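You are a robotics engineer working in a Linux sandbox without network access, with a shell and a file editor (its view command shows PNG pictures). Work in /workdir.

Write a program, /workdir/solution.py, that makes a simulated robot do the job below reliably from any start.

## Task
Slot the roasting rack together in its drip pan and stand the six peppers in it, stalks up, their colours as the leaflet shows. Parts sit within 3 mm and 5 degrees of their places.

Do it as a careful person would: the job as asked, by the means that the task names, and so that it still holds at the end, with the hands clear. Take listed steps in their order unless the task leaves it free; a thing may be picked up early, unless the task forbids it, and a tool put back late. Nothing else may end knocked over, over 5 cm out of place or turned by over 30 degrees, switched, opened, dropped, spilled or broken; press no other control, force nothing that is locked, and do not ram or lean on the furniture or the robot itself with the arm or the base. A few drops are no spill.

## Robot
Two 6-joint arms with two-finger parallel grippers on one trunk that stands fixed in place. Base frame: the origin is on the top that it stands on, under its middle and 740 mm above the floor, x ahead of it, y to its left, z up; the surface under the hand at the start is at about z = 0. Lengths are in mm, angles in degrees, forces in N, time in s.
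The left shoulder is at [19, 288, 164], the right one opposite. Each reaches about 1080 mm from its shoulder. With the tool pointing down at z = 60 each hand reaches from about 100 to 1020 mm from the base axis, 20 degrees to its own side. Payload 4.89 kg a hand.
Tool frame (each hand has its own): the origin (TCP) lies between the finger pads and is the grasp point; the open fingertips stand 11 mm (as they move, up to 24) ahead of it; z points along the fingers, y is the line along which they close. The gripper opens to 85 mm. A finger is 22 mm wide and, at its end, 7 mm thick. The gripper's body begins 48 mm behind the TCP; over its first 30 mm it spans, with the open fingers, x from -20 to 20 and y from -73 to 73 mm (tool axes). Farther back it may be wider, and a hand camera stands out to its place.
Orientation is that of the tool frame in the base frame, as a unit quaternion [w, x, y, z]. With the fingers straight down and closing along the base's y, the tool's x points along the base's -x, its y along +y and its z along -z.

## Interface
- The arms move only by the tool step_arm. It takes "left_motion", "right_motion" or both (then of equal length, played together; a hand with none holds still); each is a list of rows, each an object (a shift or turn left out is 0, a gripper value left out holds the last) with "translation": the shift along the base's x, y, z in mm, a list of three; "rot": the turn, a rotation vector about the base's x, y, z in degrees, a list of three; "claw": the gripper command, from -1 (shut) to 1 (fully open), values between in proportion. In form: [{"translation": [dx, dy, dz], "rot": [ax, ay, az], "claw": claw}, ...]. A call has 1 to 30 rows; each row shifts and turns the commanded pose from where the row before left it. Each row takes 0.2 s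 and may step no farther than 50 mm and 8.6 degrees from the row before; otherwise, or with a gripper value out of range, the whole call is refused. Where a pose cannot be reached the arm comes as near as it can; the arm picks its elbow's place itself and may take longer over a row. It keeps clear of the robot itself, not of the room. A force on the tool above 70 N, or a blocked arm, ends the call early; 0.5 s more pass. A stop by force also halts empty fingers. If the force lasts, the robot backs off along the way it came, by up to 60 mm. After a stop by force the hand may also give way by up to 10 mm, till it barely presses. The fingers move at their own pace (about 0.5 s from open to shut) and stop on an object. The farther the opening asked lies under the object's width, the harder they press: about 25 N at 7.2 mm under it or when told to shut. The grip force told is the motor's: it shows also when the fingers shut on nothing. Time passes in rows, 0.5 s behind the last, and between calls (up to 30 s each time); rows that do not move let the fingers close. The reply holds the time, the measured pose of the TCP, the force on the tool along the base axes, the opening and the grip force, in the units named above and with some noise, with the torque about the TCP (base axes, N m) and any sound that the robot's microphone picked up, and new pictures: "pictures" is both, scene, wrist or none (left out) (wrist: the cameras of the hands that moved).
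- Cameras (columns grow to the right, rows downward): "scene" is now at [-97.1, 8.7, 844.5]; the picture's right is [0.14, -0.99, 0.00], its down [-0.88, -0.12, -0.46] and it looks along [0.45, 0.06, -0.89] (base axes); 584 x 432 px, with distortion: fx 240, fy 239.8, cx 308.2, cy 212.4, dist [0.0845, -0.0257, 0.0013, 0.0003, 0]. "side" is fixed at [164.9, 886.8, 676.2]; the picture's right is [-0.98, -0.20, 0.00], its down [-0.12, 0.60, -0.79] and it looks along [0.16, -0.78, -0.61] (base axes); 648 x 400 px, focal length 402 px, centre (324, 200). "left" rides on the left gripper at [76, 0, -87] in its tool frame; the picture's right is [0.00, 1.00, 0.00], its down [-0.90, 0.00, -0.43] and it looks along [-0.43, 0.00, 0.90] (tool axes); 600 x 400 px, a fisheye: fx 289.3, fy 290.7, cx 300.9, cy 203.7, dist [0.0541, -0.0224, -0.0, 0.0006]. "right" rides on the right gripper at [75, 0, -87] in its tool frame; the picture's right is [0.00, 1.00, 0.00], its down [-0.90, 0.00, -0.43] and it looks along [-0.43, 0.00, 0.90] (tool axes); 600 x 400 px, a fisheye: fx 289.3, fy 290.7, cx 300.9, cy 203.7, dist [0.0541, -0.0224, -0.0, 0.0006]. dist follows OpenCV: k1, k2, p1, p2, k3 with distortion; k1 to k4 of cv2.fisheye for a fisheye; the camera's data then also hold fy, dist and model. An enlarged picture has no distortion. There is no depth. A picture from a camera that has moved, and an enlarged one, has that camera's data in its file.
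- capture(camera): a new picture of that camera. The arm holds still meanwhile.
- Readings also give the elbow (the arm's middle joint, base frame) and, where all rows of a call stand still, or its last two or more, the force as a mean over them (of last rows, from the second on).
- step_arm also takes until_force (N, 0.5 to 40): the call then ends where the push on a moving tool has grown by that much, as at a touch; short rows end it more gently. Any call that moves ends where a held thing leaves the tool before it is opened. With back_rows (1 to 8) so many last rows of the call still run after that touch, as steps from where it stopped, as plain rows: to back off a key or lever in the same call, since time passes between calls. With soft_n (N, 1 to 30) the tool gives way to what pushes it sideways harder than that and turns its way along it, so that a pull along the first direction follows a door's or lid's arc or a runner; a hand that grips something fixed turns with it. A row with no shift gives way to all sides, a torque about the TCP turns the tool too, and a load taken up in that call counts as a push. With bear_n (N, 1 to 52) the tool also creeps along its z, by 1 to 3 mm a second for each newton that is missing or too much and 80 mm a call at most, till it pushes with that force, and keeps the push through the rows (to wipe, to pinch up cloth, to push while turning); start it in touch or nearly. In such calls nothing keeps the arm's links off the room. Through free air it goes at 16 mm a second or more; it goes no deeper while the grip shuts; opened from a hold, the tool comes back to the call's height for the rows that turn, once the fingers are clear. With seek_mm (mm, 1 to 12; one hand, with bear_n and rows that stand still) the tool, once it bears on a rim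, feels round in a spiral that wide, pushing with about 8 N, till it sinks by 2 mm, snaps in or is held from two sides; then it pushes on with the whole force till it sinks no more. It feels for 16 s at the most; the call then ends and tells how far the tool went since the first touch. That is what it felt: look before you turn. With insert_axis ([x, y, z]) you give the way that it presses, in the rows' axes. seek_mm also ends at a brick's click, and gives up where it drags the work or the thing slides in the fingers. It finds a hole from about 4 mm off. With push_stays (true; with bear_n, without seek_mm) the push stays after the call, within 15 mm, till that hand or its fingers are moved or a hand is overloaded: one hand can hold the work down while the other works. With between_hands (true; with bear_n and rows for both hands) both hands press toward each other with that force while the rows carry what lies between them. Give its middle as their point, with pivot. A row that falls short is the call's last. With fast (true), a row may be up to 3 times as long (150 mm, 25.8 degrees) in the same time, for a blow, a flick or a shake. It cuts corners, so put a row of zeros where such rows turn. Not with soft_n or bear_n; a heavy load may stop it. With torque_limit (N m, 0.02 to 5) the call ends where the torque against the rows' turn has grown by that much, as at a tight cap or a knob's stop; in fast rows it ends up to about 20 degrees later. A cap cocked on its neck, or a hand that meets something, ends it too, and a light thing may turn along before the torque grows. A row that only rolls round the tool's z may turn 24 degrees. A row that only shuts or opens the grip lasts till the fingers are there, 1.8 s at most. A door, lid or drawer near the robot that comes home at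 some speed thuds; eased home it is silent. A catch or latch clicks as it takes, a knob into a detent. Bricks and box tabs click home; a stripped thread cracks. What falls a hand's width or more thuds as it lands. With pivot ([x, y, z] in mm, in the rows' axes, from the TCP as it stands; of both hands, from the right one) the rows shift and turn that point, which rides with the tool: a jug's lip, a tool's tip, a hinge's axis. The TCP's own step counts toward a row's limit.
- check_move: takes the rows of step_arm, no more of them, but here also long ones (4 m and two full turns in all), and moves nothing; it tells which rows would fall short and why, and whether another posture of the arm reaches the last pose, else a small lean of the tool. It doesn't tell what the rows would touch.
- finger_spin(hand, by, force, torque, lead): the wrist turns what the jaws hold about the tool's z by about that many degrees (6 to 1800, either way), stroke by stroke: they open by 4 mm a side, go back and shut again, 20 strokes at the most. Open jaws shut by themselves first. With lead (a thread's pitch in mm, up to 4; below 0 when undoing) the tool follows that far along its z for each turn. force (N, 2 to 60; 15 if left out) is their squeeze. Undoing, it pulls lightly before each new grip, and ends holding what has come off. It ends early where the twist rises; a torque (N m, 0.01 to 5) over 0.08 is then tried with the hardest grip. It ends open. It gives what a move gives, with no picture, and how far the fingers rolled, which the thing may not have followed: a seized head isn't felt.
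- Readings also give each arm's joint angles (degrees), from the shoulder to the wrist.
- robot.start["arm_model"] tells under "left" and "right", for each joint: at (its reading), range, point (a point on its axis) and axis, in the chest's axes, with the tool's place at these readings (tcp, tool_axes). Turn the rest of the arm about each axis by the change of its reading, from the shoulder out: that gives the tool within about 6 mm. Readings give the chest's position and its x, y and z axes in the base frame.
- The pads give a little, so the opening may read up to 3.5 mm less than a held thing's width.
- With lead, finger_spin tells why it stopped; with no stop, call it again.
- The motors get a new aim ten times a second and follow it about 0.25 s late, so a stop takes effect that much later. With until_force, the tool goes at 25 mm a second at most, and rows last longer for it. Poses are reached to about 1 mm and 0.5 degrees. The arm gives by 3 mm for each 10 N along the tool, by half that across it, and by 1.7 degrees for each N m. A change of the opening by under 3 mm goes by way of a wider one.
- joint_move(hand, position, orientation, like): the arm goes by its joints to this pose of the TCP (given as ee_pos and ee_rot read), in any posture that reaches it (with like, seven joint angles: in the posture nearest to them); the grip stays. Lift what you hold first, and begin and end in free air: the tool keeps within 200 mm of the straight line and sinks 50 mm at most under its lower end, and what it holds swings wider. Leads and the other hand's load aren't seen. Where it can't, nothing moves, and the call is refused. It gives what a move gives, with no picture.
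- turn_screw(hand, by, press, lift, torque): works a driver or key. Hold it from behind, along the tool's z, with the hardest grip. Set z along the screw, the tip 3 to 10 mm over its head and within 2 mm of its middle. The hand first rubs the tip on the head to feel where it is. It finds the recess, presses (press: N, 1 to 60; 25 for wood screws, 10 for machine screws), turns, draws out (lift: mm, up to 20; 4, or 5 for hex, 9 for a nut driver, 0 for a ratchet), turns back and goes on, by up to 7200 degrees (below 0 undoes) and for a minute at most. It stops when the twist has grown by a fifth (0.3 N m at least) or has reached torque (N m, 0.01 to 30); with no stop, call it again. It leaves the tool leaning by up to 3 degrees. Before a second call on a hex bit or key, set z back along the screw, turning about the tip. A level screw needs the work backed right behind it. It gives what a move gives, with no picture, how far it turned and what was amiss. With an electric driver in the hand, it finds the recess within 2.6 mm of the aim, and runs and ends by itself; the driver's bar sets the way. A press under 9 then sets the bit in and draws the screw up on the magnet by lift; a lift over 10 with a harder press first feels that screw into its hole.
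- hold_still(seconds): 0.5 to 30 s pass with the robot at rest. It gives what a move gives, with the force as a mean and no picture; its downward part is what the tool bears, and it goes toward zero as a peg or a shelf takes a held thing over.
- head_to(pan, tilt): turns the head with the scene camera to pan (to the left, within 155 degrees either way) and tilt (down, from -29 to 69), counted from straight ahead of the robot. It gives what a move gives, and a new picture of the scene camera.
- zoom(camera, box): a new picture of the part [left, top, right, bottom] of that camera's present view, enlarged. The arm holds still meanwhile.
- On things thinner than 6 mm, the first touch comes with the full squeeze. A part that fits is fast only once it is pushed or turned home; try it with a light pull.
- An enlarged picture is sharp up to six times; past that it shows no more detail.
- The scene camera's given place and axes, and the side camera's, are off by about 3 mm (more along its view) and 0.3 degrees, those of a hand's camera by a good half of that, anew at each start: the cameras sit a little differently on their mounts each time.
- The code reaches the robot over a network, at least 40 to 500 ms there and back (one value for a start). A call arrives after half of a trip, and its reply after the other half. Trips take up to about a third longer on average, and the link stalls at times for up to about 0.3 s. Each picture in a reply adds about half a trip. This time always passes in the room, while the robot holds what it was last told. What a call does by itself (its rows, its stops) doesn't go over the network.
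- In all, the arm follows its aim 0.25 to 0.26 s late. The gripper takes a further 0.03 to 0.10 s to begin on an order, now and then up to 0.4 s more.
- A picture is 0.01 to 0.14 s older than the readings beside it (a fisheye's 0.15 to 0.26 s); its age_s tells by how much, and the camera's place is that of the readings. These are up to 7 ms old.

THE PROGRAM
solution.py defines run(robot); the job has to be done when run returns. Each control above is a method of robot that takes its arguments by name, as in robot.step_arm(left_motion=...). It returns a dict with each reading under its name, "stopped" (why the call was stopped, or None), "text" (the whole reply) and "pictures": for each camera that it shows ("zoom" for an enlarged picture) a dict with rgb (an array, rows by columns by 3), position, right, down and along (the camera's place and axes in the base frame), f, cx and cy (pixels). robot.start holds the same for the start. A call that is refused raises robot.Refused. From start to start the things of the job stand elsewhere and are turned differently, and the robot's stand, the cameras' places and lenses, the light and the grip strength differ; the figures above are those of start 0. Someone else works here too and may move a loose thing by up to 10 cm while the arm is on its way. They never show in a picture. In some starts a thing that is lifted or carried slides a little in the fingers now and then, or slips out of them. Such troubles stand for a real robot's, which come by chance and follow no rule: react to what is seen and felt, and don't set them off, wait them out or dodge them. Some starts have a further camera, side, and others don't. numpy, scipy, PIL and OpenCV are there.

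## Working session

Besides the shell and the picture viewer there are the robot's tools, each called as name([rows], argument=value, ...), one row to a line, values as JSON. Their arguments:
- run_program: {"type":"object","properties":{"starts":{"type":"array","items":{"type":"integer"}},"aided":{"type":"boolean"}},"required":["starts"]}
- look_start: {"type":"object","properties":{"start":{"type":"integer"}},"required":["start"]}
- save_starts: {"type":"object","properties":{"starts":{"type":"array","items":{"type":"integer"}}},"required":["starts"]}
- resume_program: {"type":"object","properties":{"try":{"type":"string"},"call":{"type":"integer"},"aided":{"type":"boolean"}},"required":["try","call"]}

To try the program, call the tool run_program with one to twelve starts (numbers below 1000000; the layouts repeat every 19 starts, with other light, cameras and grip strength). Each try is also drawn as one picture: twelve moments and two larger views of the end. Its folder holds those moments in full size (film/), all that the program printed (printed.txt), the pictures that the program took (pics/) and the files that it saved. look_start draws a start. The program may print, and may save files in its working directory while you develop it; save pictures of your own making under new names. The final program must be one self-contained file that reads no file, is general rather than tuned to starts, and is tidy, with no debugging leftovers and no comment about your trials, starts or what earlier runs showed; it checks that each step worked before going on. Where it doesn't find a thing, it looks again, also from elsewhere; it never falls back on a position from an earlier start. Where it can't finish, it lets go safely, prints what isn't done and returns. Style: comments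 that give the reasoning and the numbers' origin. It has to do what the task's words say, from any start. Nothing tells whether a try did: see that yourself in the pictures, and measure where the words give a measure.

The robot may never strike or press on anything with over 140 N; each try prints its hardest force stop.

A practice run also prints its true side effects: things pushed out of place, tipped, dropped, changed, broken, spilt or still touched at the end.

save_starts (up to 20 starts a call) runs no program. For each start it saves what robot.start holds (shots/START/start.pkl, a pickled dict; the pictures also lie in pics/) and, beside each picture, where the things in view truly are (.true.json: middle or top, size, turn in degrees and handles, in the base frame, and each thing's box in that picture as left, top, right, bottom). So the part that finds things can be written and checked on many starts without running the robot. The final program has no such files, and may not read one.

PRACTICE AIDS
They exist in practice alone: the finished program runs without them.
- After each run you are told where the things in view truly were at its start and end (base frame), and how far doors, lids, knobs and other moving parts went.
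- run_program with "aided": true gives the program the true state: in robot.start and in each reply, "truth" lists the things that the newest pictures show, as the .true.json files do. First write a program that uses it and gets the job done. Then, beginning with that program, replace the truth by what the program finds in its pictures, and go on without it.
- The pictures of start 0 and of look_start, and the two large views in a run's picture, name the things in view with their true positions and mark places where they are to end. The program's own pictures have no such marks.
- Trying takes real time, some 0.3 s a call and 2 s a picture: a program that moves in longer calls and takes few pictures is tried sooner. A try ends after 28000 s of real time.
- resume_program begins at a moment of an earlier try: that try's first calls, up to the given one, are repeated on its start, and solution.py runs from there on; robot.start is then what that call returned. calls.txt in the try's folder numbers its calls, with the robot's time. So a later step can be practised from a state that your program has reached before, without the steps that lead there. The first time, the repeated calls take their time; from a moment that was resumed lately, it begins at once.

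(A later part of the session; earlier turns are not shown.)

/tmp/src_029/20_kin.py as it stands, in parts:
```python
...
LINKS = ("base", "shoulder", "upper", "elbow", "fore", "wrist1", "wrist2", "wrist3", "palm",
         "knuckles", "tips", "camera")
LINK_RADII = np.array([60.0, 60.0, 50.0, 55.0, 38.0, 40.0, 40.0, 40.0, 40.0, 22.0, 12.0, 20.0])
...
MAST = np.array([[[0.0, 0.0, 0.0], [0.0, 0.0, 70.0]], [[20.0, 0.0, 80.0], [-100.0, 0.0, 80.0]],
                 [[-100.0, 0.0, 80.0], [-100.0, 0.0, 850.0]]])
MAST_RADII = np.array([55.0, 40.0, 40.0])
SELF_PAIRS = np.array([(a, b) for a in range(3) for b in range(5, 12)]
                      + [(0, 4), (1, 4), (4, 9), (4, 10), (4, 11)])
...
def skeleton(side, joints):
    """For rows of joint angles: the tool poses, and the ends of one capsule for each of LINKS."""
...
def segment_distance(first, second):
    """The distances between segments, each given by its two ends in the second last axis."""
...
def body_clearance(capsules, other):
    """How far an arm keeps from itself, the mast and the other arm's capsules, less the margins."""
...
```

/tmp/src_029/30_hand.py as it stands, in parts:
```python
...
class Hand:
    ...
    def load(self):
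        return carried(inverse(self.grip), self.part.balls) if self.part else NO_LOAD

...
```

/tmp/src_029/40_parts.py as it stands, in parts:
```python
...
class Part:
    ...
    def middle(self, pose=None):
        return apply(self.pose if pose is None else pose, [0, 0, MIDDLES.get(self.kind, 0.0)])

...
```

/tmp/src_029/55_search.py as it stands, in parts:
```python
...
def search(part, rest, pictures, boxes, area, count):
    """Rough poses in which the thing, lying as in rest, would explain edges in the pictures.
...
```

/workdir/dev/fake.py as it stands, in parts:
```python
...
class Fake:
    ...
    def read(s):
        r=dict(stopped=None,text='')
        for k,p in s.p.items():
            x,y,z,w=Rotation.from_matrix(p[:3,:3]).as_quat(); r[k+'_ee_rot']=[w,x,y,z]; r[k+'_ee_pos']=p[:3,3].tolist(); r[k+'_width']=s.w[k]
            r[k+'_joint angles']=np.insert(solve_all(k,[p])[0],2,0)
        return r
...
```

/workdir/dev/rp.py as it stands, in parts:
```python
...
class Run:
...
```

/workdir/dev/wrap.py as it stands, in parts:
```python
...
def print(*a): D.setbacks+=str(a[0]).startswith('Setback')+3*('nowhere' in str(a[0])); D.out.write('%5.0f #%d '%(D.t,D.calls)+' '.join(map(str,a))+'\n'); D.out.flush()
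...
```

View /tmp/o.png

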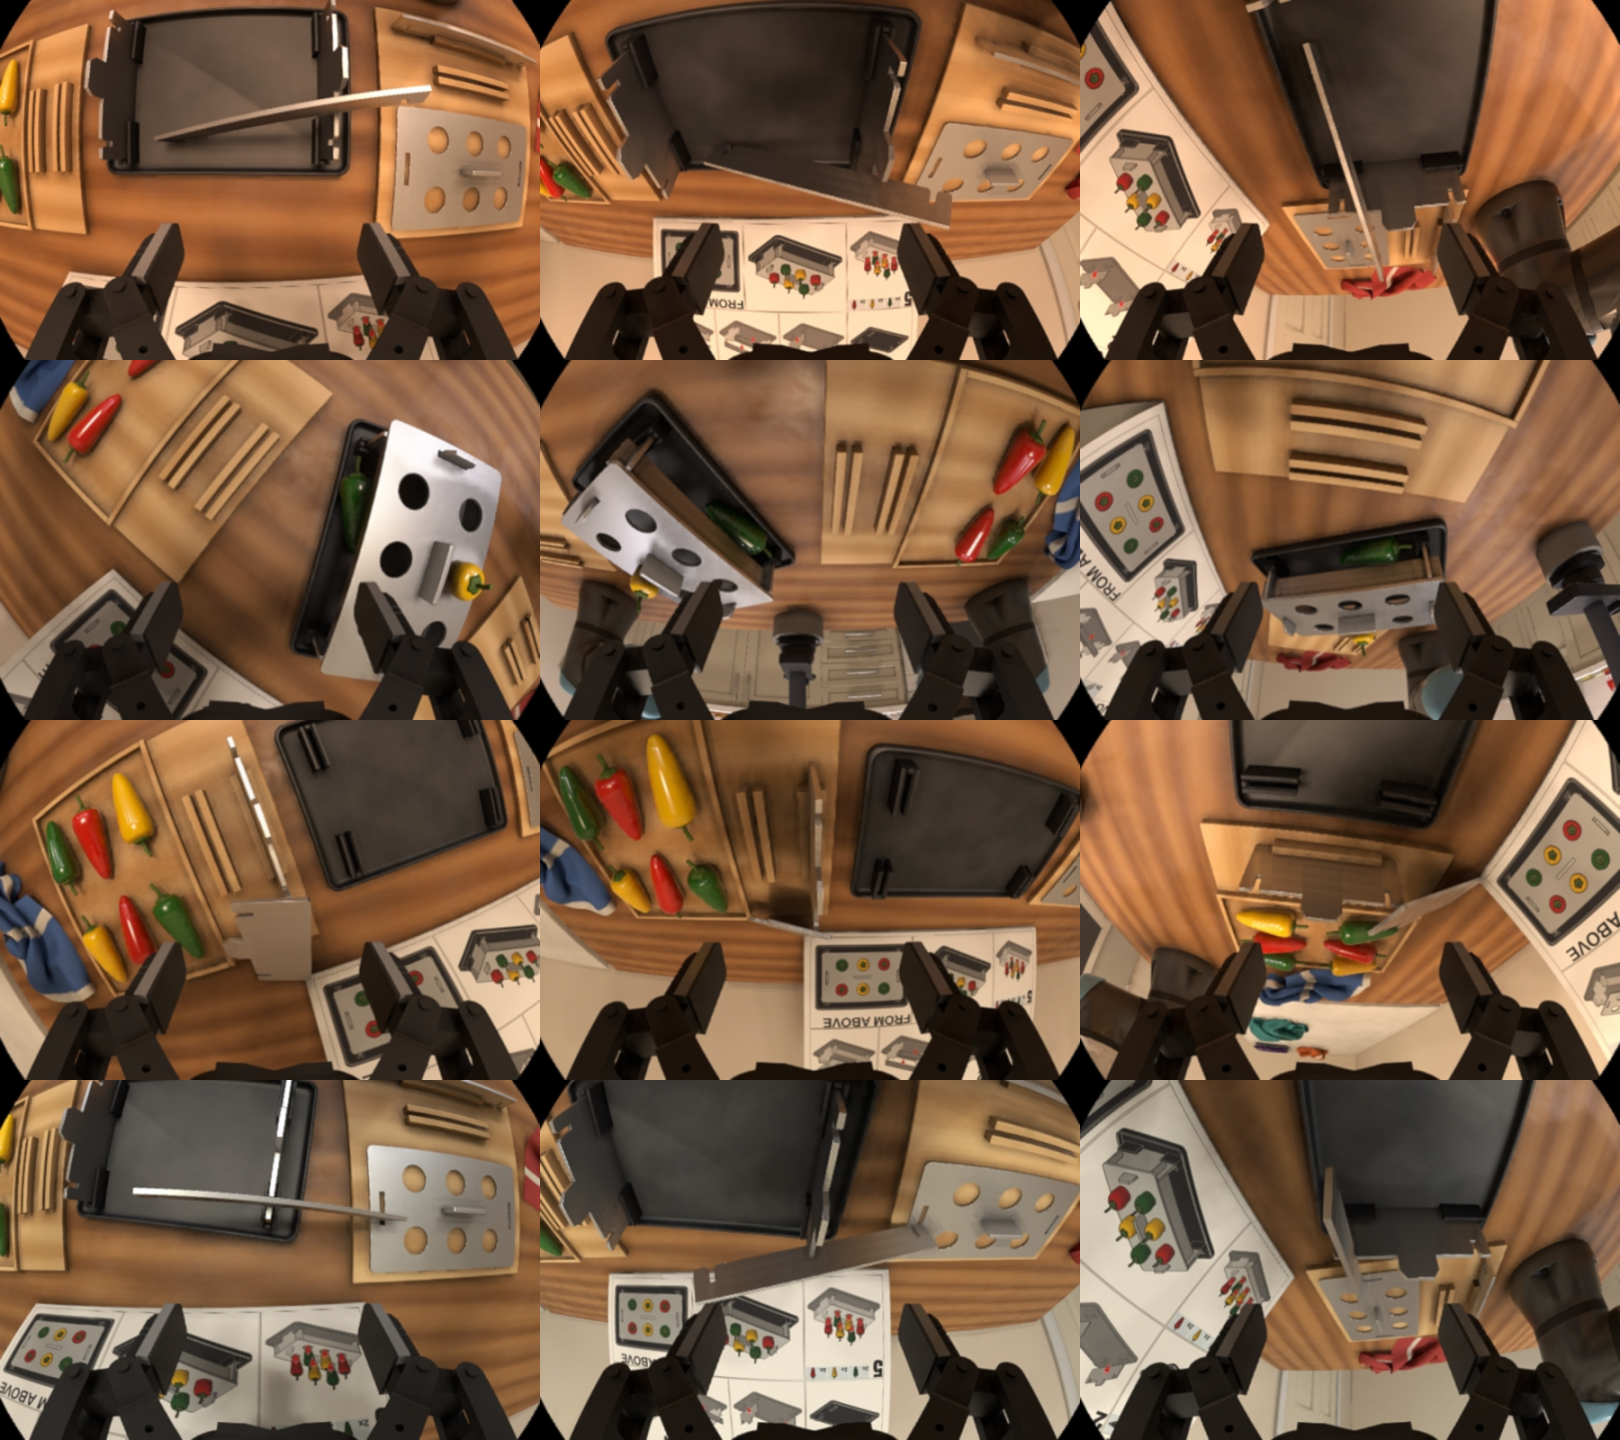

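```bash
cd /workdir; cat > /tmp/a.py <<'E'
exec(open('/workdir/dev/fake.py').read())
for r,c in (('029_start200',727),('029_start200',750),('029_start205',1289),('029_start207',319),('029_start207',321)):
    R=Run(r); m=[m for m in R.L['moves'] if m[0]==c][0]; side=m[2]
    q={k:np.delete(np.array(v),2) for k,v in (('left',m[9]),('right',m[10]))}
    cap={k:skeleton(k,q[k])[1] for k in q}; o='left' if side=='right' else 'right'
    ms=segment_distance(cap[side][0][1:,None],MAST)-MAST_RADII-LINK_RADII[1:,None]; own=segment_distance(cap[side][0][SELF_PAIRS[:,0]],cap[side][0][SELF_PAIRS[:,1]])-LINK_RADII[SELF_PAIRS].sum(1)
    print(r,c,m[2:9],q[side],'body %.0f'%body_clearance(cap[side],cap[o])[0],'mast %.0f'%ms.min(),LINKS[1+ms.min(1).argmin()],'own %.0f'%own.min(),[LINKS[i] for i in SELF_PAIRS[own.argmin()]])
E
python3 /tmp/a.py; awk '{c=substr($2,2)+0} c>=300&&c<=330' runs/029_start207/log.txt | cut -c1-170; echo; awk '{c=substr($2,2)+0} c>=896&&c<=1130' runs/029_start205/log.txt | grep -v "board\|creep\|follow_pan" | cut -c1-150; echo;  awk '{c=substr($2,2)+0} c>=116&&c<=266' runs/029_start200/log.txt | grep -v "board" | cut -c1-150
```

```text
029_start200 727 ('left', 12, None, [164.6, 163.4, 158.0], 85.2, [0.2, -0.6, -0.7], None) [ 48.3 -17.8 130.9  97.1  99.8 -30.1] body 60 mast 150 tips own 94 ['fore', 'camera']
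029_start200 750 ('left', 25, None, [163.2, 170.6, 147.3], 85.2, [0.1, 0.7, 0.2], None) [ 50.1 -12.4 129.   93.2 102.7 152.9] body 106 mast 146 knuckles own 148 ['fore', 'camera']
029_start205 1289 ('left', 6, None, [209.5, 147.1, 117.3], 39.0, [0.0, -0.3, 0.1], None) [ 72.8   6.2 132.7 104.2 144.1 131.5] body 17 mast 53 wrist3 own 84 ['fore', 'knuckles']
029_start207 319 ('right', 4, None, [270.7, 305.0, 45.9], 14.4, [-3.0, -0.9, 14.8], None) [ 63.3  42.1  78.7 125.8  89.1  -0.3] body 24 mast 91 elbow own 128 ['fore', 'camera']
029_start207 321 ('right', 5, 15.0, [271.0, 302.6, 61.9], 3.9, [-0.3, -0.1, -0.7], None) [ 63.   40.8  78.2 123.7  88.7  -0.5] body 20 mast 93 elbow own 128 ['fore', 'camera']
  643 #305      fit213 locate rail s0.71 n540 moved[ 0.1 -0.0 -0.1] err[-0.8  0.3 -1.6] yaw-0.1 lean77.6/75
  643 #305   board rack board err[ 0.4 -0.1  0.5] yaw-0.5 lean0.0/0
  643 #305   board pepper board at [ 338.3 -173.8   11.5]
  643 #305   located rail True err[-0.8  0.3 -1.6] yaw-0.1 lean77.6/75
  670 #307  take rail right cost 36 at [288.2 341.3  18.4] tip [40.0 -2.5 15.4] dir [-0.0 -9.8 -2.1] touch cpu 188
  678 #312      fit217 take rail s0.74 n326 moved[ 0.4  0.4 -1.1] !!err[-0.4  0.6 -2.7] yaw-0.1 lean76.7/75
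  686 #316      creep False [ 0.5 -0.4 -0.0] [-0.0  0.3 -0.4]
  688 #317      touch f4 short 6.1 [-0.2, -0.1, 0.0]
  691 #319    OFF (8.27527495485981, 0.5908211404902783) time_s: 690.7 | left_ee_pos: [361.3, 349.0, 512.3] | left_ee_rot: [0.002, -0.105, 0.994, 0.003] | left_wrist_forc
  692 #320    OFF (8.27393027058233, 0.5908211404902783) time_s: 690.7 | left_ee_pos: [361.3, 349.0, 512.3] | left_ee_rot: [0.002, -0.105, 0.994, 0.003] | left_wrist_forc
  692 #320 Setback: the right hand was stopped: it fell short.
  694 #321    OFF (8.947787383841293, 0.6236725649765045) time_s: 693.6 | left_ee_pos: [361.3, 349.1, 512.1] | left_ee_rot: [0.002, -0.105, 0.994, 0.003] | left_wrist_for
  695 #322    OFF (8.84828741579473, 0.6236725649765045) time_s: 693.6 | left_ee_pos: [361.3, 349.1, 512.1] | left_ee_rot: [0.002, -0.105, 0.994, 0.003] | left_wrist_forc
  695 #322  take rail right cost 36 at [288.6 341.6  17.3] tip [40.0 -0.9 15.8] dir [ 0.0 -9.7 -2.3] touch cpu 207
  715 #327      fit219 take rail s0.11 n325 moved[-1.3 -1.8 -1.6] !!err[ 6.3 -2.2 -5.3] yaw2.1 lean76.4/67
  715 #327 Setback: the rail is not where it was.
  721 #330   locate rail

 1901 #896      fit940 locate rail s0.45 n167 moved[ 3.4 -3.2 -2.9] !!err[ -2.3 -15.3 -31.7] yaw-0.1 lean1.2/0
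 1901 #896   located rail True !!err[  1.1   8.0 -31.6] yaw-0.1 lean1.2/0
 1901 #896  take rail left cost 8 at [228.1 189.0  17.4] tip [-0.6 -0.0 10.1] dir [ 2.6  0.0 -9.7]  cpu 542
 1913 #902      fit948 take rail s0.87 n62 moved[ 1.9 -0.3  0.0] !!err[  3.0   7.7 -31.6] yaw-0.1 lean1.1/0
 1921 #907    gripped w=3.7
 1923 #908  insert left rail
 1935 #916      fit967(16) measure rail s0.29 n234 moved[0.0 1.7 0.1] 0.7deg !!err[  0.4   8.8 -31.0] yaw0.1 lean1.1/1
 1935 #916 Setback: the pictures do not show how the rail lies in the hand.
 1942 #917  insert left rail
 1959 #927      fit985(16) measure rail s0.28 n240 moved[0.1 2.9 0.0] 0.7deg !!err[  0.6   9.6 -31.3] yaw0.1 lean1.1/1
 1959 #927 Setback: the pictures do not show how the rail lies in the hand.
 1965 #928  insert left rail
 1982 #938      fit1003(16) measure rail s0.28 n233 moved[-0.1  1.3  0.1] 0.7deg !!err[  0.3   7.8 -31.1] yaw0.1 lean1.1/1
 1982 #938 Setback: the pictures do not show how the rail lies in the hand.
 1989 #939  insert left rail
 2023 #951      fit1021(16) measure rail s0.33 n182 moved[-0.8 -5.0 12.8] 0.4deg !!err[ -1.3 -11.7 -18.8] yaw-0.0 lean0.3/1
 2023 #951 Setback: the pictures do not show how the rail lies in the hand.
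 2029 #952  put_down left rail
 2029 #952  lay_down left rail
 2050 #962      fit1037(16) measure rail s0.24 n225 moved[0.1 2.8 7.1] 14.7deg !!err[  0.3   5.1 -24.5] yaw-0.7 lean0.7/13
 2068 #970   locate rail
 2146 #1000      fit1075 locate rail s0.74 n430 moved[-0.3  0.3  0.3] err[-0.3  0.4 -0.2] yaw-0.2 lean3.5/3
 2146 #1000   located rail True err[-0.3  0.4 -0.2] yaw-0.2 lean3.5/3
 2153 #1002  take rail left cost 8 at [ 393.7 -226.6   31.8] tip [ 0.0  0.0 17.9] dir [  0.0   0.0 -10.0]  cpu 599
 2160 #1007      fit1083 take rail s0.68 n168 moved[ 0.4  0.4 -0.0] err[ 0.0  0.8 -0.2] yaw-0.2 lean3.6/3
 2168 #1012    gripped w=4.0
 2170 #1013  insert left rail
 2187 #1021      fit1088(2) measure rail s0.66 n252 moved[-0.5 -0.1  0.3] 0.4deg err[-0.3  1.3 -0.4] yaw-0.2 lean0.9/1
 2191 #1025      fit1092(2) measure rail s0.74 n247 moved[-0.3 -0.1 -0.1] 0.2deg err[-0.3  0.8 -0.2] yaw-0.2 lean0.5/0
 2199 #1031      touch f4 short 34.7 [-2.8, -1.0, 1.3]
 2200 #1034 Setback: the pan is not where it was.
 2206 #1037   locate pan
 2229 #1050      fit1101 locate pan s0.49 n1620 moved[0.0 0.6 0.0] err[-0.2  1.5 -0.5] yaw-0.1 lean0.0/0
 2266 #1064      fit1106 locate pan s0.49 n1618 moved[-0.2 -0.1  0.0] err[-0.4  1.5 -0.5] yaw-0.1 lean0.0/0
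 2266 #1064   located pan True err[-0.4  1.5 -0.5] yaw-0.1 lean0.0/0
 2266 #1064  insert left rail
 2295 #1075      fit1112(2) measure rail s0.64 n243 moved[-0.7  0.6 -3.9] 9.4deg err[ 0.3  0.8 -0.4] yaw0.3 lean8.6/9
 2300 #1079      fit1116(2) measure rail s0.64 n246 moved[-0.5  0.4 -0.3] 0.5deg err[-0.1  1.4 -0.4] yaw-0.3 lean0.8/1
 2314 #1085      touch f4 short 2.4 [0.2, 0.4, 0.0]
 2315 #1088      fit1120(2) measure rail s0.80 n184 moved[-0.4 -0.5  1.0] 0.3deg err[-0.9  0.5  0.0] yaw0.0 lean0.6/0
 2315 #1088    lower True height 0.0 w=4.0
 2322 #1094      fit1123 sits rail s0.89 n205 moved[ 0.0 -0.1 -0.2] err[-1.3 -0.6 -0.2] yaw-0.1 lean1.7/0
 2322 #1094  ==> accept rail True
 2331 #1096  take plate left cost 0 at [339.8 465.4  13.0] tip [0.0 0.0 7.4] dir [  0.0   0.0 -10.0]  cpu 631
 2341 #1102      fit1124 take plate s0.72 n797 moved[-0.2  0.5  0.3] err[-0.5 -0.1  0.3] yaw-0.1 lean0.1/0
 2350 #1107    gripped w=6.0
 2352 #1108  insert left plate
 2368 #1116      fit1127(1) measure plate s0.70 n837 moved[-0.4  0.4 -0.8] 0.4deg err[-0.2  0.2  0.3] yaw-0.1 lean0.6/1
 2372 #1120      fit1130(1) measure plate s0.73 n821 moved[-0.3 -0.2  0.2] 0.1deg err[-0.7  0.9  0.4] yaw-0.1 lean0.3/0
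 2382 #1126      touch f4 short 21.6 [-0.3, 0.3, -2.4]
 2383 #1129      fit1133(1) measure plate s0.71 n772 moved[-0.1 -0.2  0.0] 2.3deg err[-1.3  0.0  0.5] yaw0.0 lean2.1/2
 2389 #1130      touch f4 short 4.1 [0.7, -0.3, -2.5]

  252 #116      fit110 locate end s0.80 n539 moved[-0.0  0.0 -0.4] err[-0.1 -0.2 -1.1] yaw0.3 lean107.2/107
  252 #116   located end True err[-0.1 -0.2 -1.1] yaw0.3 lean107.2/107
  252 #116  take end left cost 0 at [291.0 -58.3  51.0] tip [ 0.0  0.0 38.4] dir [  0.0   0.0 -10.0]  cpu 66
  269 #122      fit125 take end s0.67 n252 moved[ 0.9 -0.1 -0.1] err[-0.1 -0.4 -0.1] yaw-0.2 lean0.1/0
  276 #126      creep False [-0.8  0.3  0.0] [ 0.1  0.3 -0.3]
  277 #127    gripped w=4.1
  279 #128 Setback: the end has slipped out of the left hand.
  280 #129      touch f15 short 26.5 [-0.1, -0.1, -0.1]
  280 #129   locate end
  340 #156      fit153 locate end s0.77 n463 moved[ 0.3  0.1 -0.1] err[-0.7  0.2 -0.8] yaw-0.4 lean0.1/0
  340 #156   located end True err[-0.7  0.2 -0.8] yaw-0.4 lean0.1/0
  349 #158  take end left cost 0 at [289.3 -57.8  50.2] tip [ 0.0  0.0 38.4] dir [  0.0   0.0 -10.0]  cpu 89
  358 #164      fit168 take end s0.68 n244 moved[ 0.7 -0.6 -0.0] err[-0.1 -0.3 -0.8] yaw-0.4 lean0.1/0
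  365 #168      creep False [-0.7 -0.5 -0.6] [0.2 0.1 0.1]
  367 #169    gripped w=4.1
  369 #170  insert left end
  383 #178      fit171(1) measure end s0.65 n260 moved[-0.1  1.3  0.9] 0.3deg err[-0.2 -0.1 -0.4] yaw-0.0 lean0.3/0
  386 #182      fit174(1) measure end s0.65 n259 moved[-0.3  0.1  0.3] 0.2deg err[-0.0  0.8  0.4] yaw-0.1 lean0.1/1
  393 #187      creep False [ 0.6 -0.8  1.0] [ 0.1 -0.2  0.1]
  394 #188      touch f4 short 27.1 [0.0, -0.6, 2.2]
  395 #191      fit177(1) measure end s0.61 n256 moved[-0.1 -0.3  0.0] 2.1deg err[-1.0  0.4  0.1] yaw-0.6 lean2.2/2
  400 #192      touch f4 short 12.3 [0.2, -0.9, -2.0]
  401 #195      fit180(1) measure end s0.66 n236 moved[-0.2 -0.4  0.8] 6.6deg err[-0.8  0.1  0.2] yaw-0.7 lean8.6/8
  403 #196      touch f7 short 12.2 [-0.1, -0.4, -0.3]
  404 #199      fit183(1) measure end s0.67 n236 moved[ 0.0  0.1 -0.2] 0.3deg err[-0.5 -0.4 -0.3] yaw-0.8 lean9.1/9
  404 #199    lower False height 9.7 w=4.1
  408 #203      fit186(1) measure end s0.69 n255 moved[ 0.1  0.2 -0.1] 0.1deg err[-0.3  0.4 -0.3] yaw-0.8 lean9.0/9
  416 #209      creep False [-0.4  1.0 -0.8] [ 0.3  0.1 -0.1]
  418 #210      touch f4 short 16.9 [0.2, -1.1, -0.3]
  419 #213      fit189(1) measure end s0.60 n239 moved[ 0.0  0.0 -0.0] 0.1deg err[-0.7  0.5  0.2] yaw0.2 lean0.3/0
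  423 #214      touch f4 short 8.1 [0.8, 0.0, -1.4]
  424 #217      fit192(1) measure end s0.58 n234 moved[-0.1  0.2  0.3] 0.1deg err[-0.3  0.3  0.0] yaw0.2 lean0.0/1
  427 #218      touch f7 short 2.9 [-0.6, -0.4, 0.3]
  428 #221      fit193 follow_pan pan s0.59 n149 moved[ 1.0 -0.2  0.0] err[ 0.1 -0.1 -0.5] yaw0.4 lean0.0/0
  428 #221      fit195(1) measure end s0.56 n233 moved[ 0.2 -0.1 -0.1] 0.3deg err[-0.9  0.0  0.2] yaw0.1 lean0.4/0
  428 #221    lower True height 0.2 w=4.1
  435 #227      fit198 sits end s0.69 n290 moved[0.3 0.7 0.1] err[-0.6  0.0  0.1] yaw0.3 lean0.1/0
  435 #227  ==> accept end True
  444 #229  take end left cost 86 at [155.9 225.8  13.9] tip [ 0.0  8.2 70.9] dir [ 0.0 -7.1  7.1] touch cpu 101
  450 #234      fit199 take end s0.25 n230 moved[-0.6 -0.0  1.4] !!err[ 4.3 -3.2  1.4] yaw-2.0 lean107.3/106
  450 #234 Setback: the end is not where it was.
  457 #238   locate end
  487 #252      fit211 locate end s0.77 n476 moved[-5.2  3.3 -1.0] err[-0.3  0.1 -1.1] yaw0.1 lean105.9/106
  527 #265      fit228 locate end s0.81 n536 moved[ 0.5 -0.0 -0.4] err[ 0.1  0.1 -1.4] yaw0.1 lean105.9/106
  527 #265   located end True err[ 0.1  0.1 -1.4] yaw0.1 lean105.9/106
  527 #265 Setback: no end lies within reach.
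  527 #265   locate end
```

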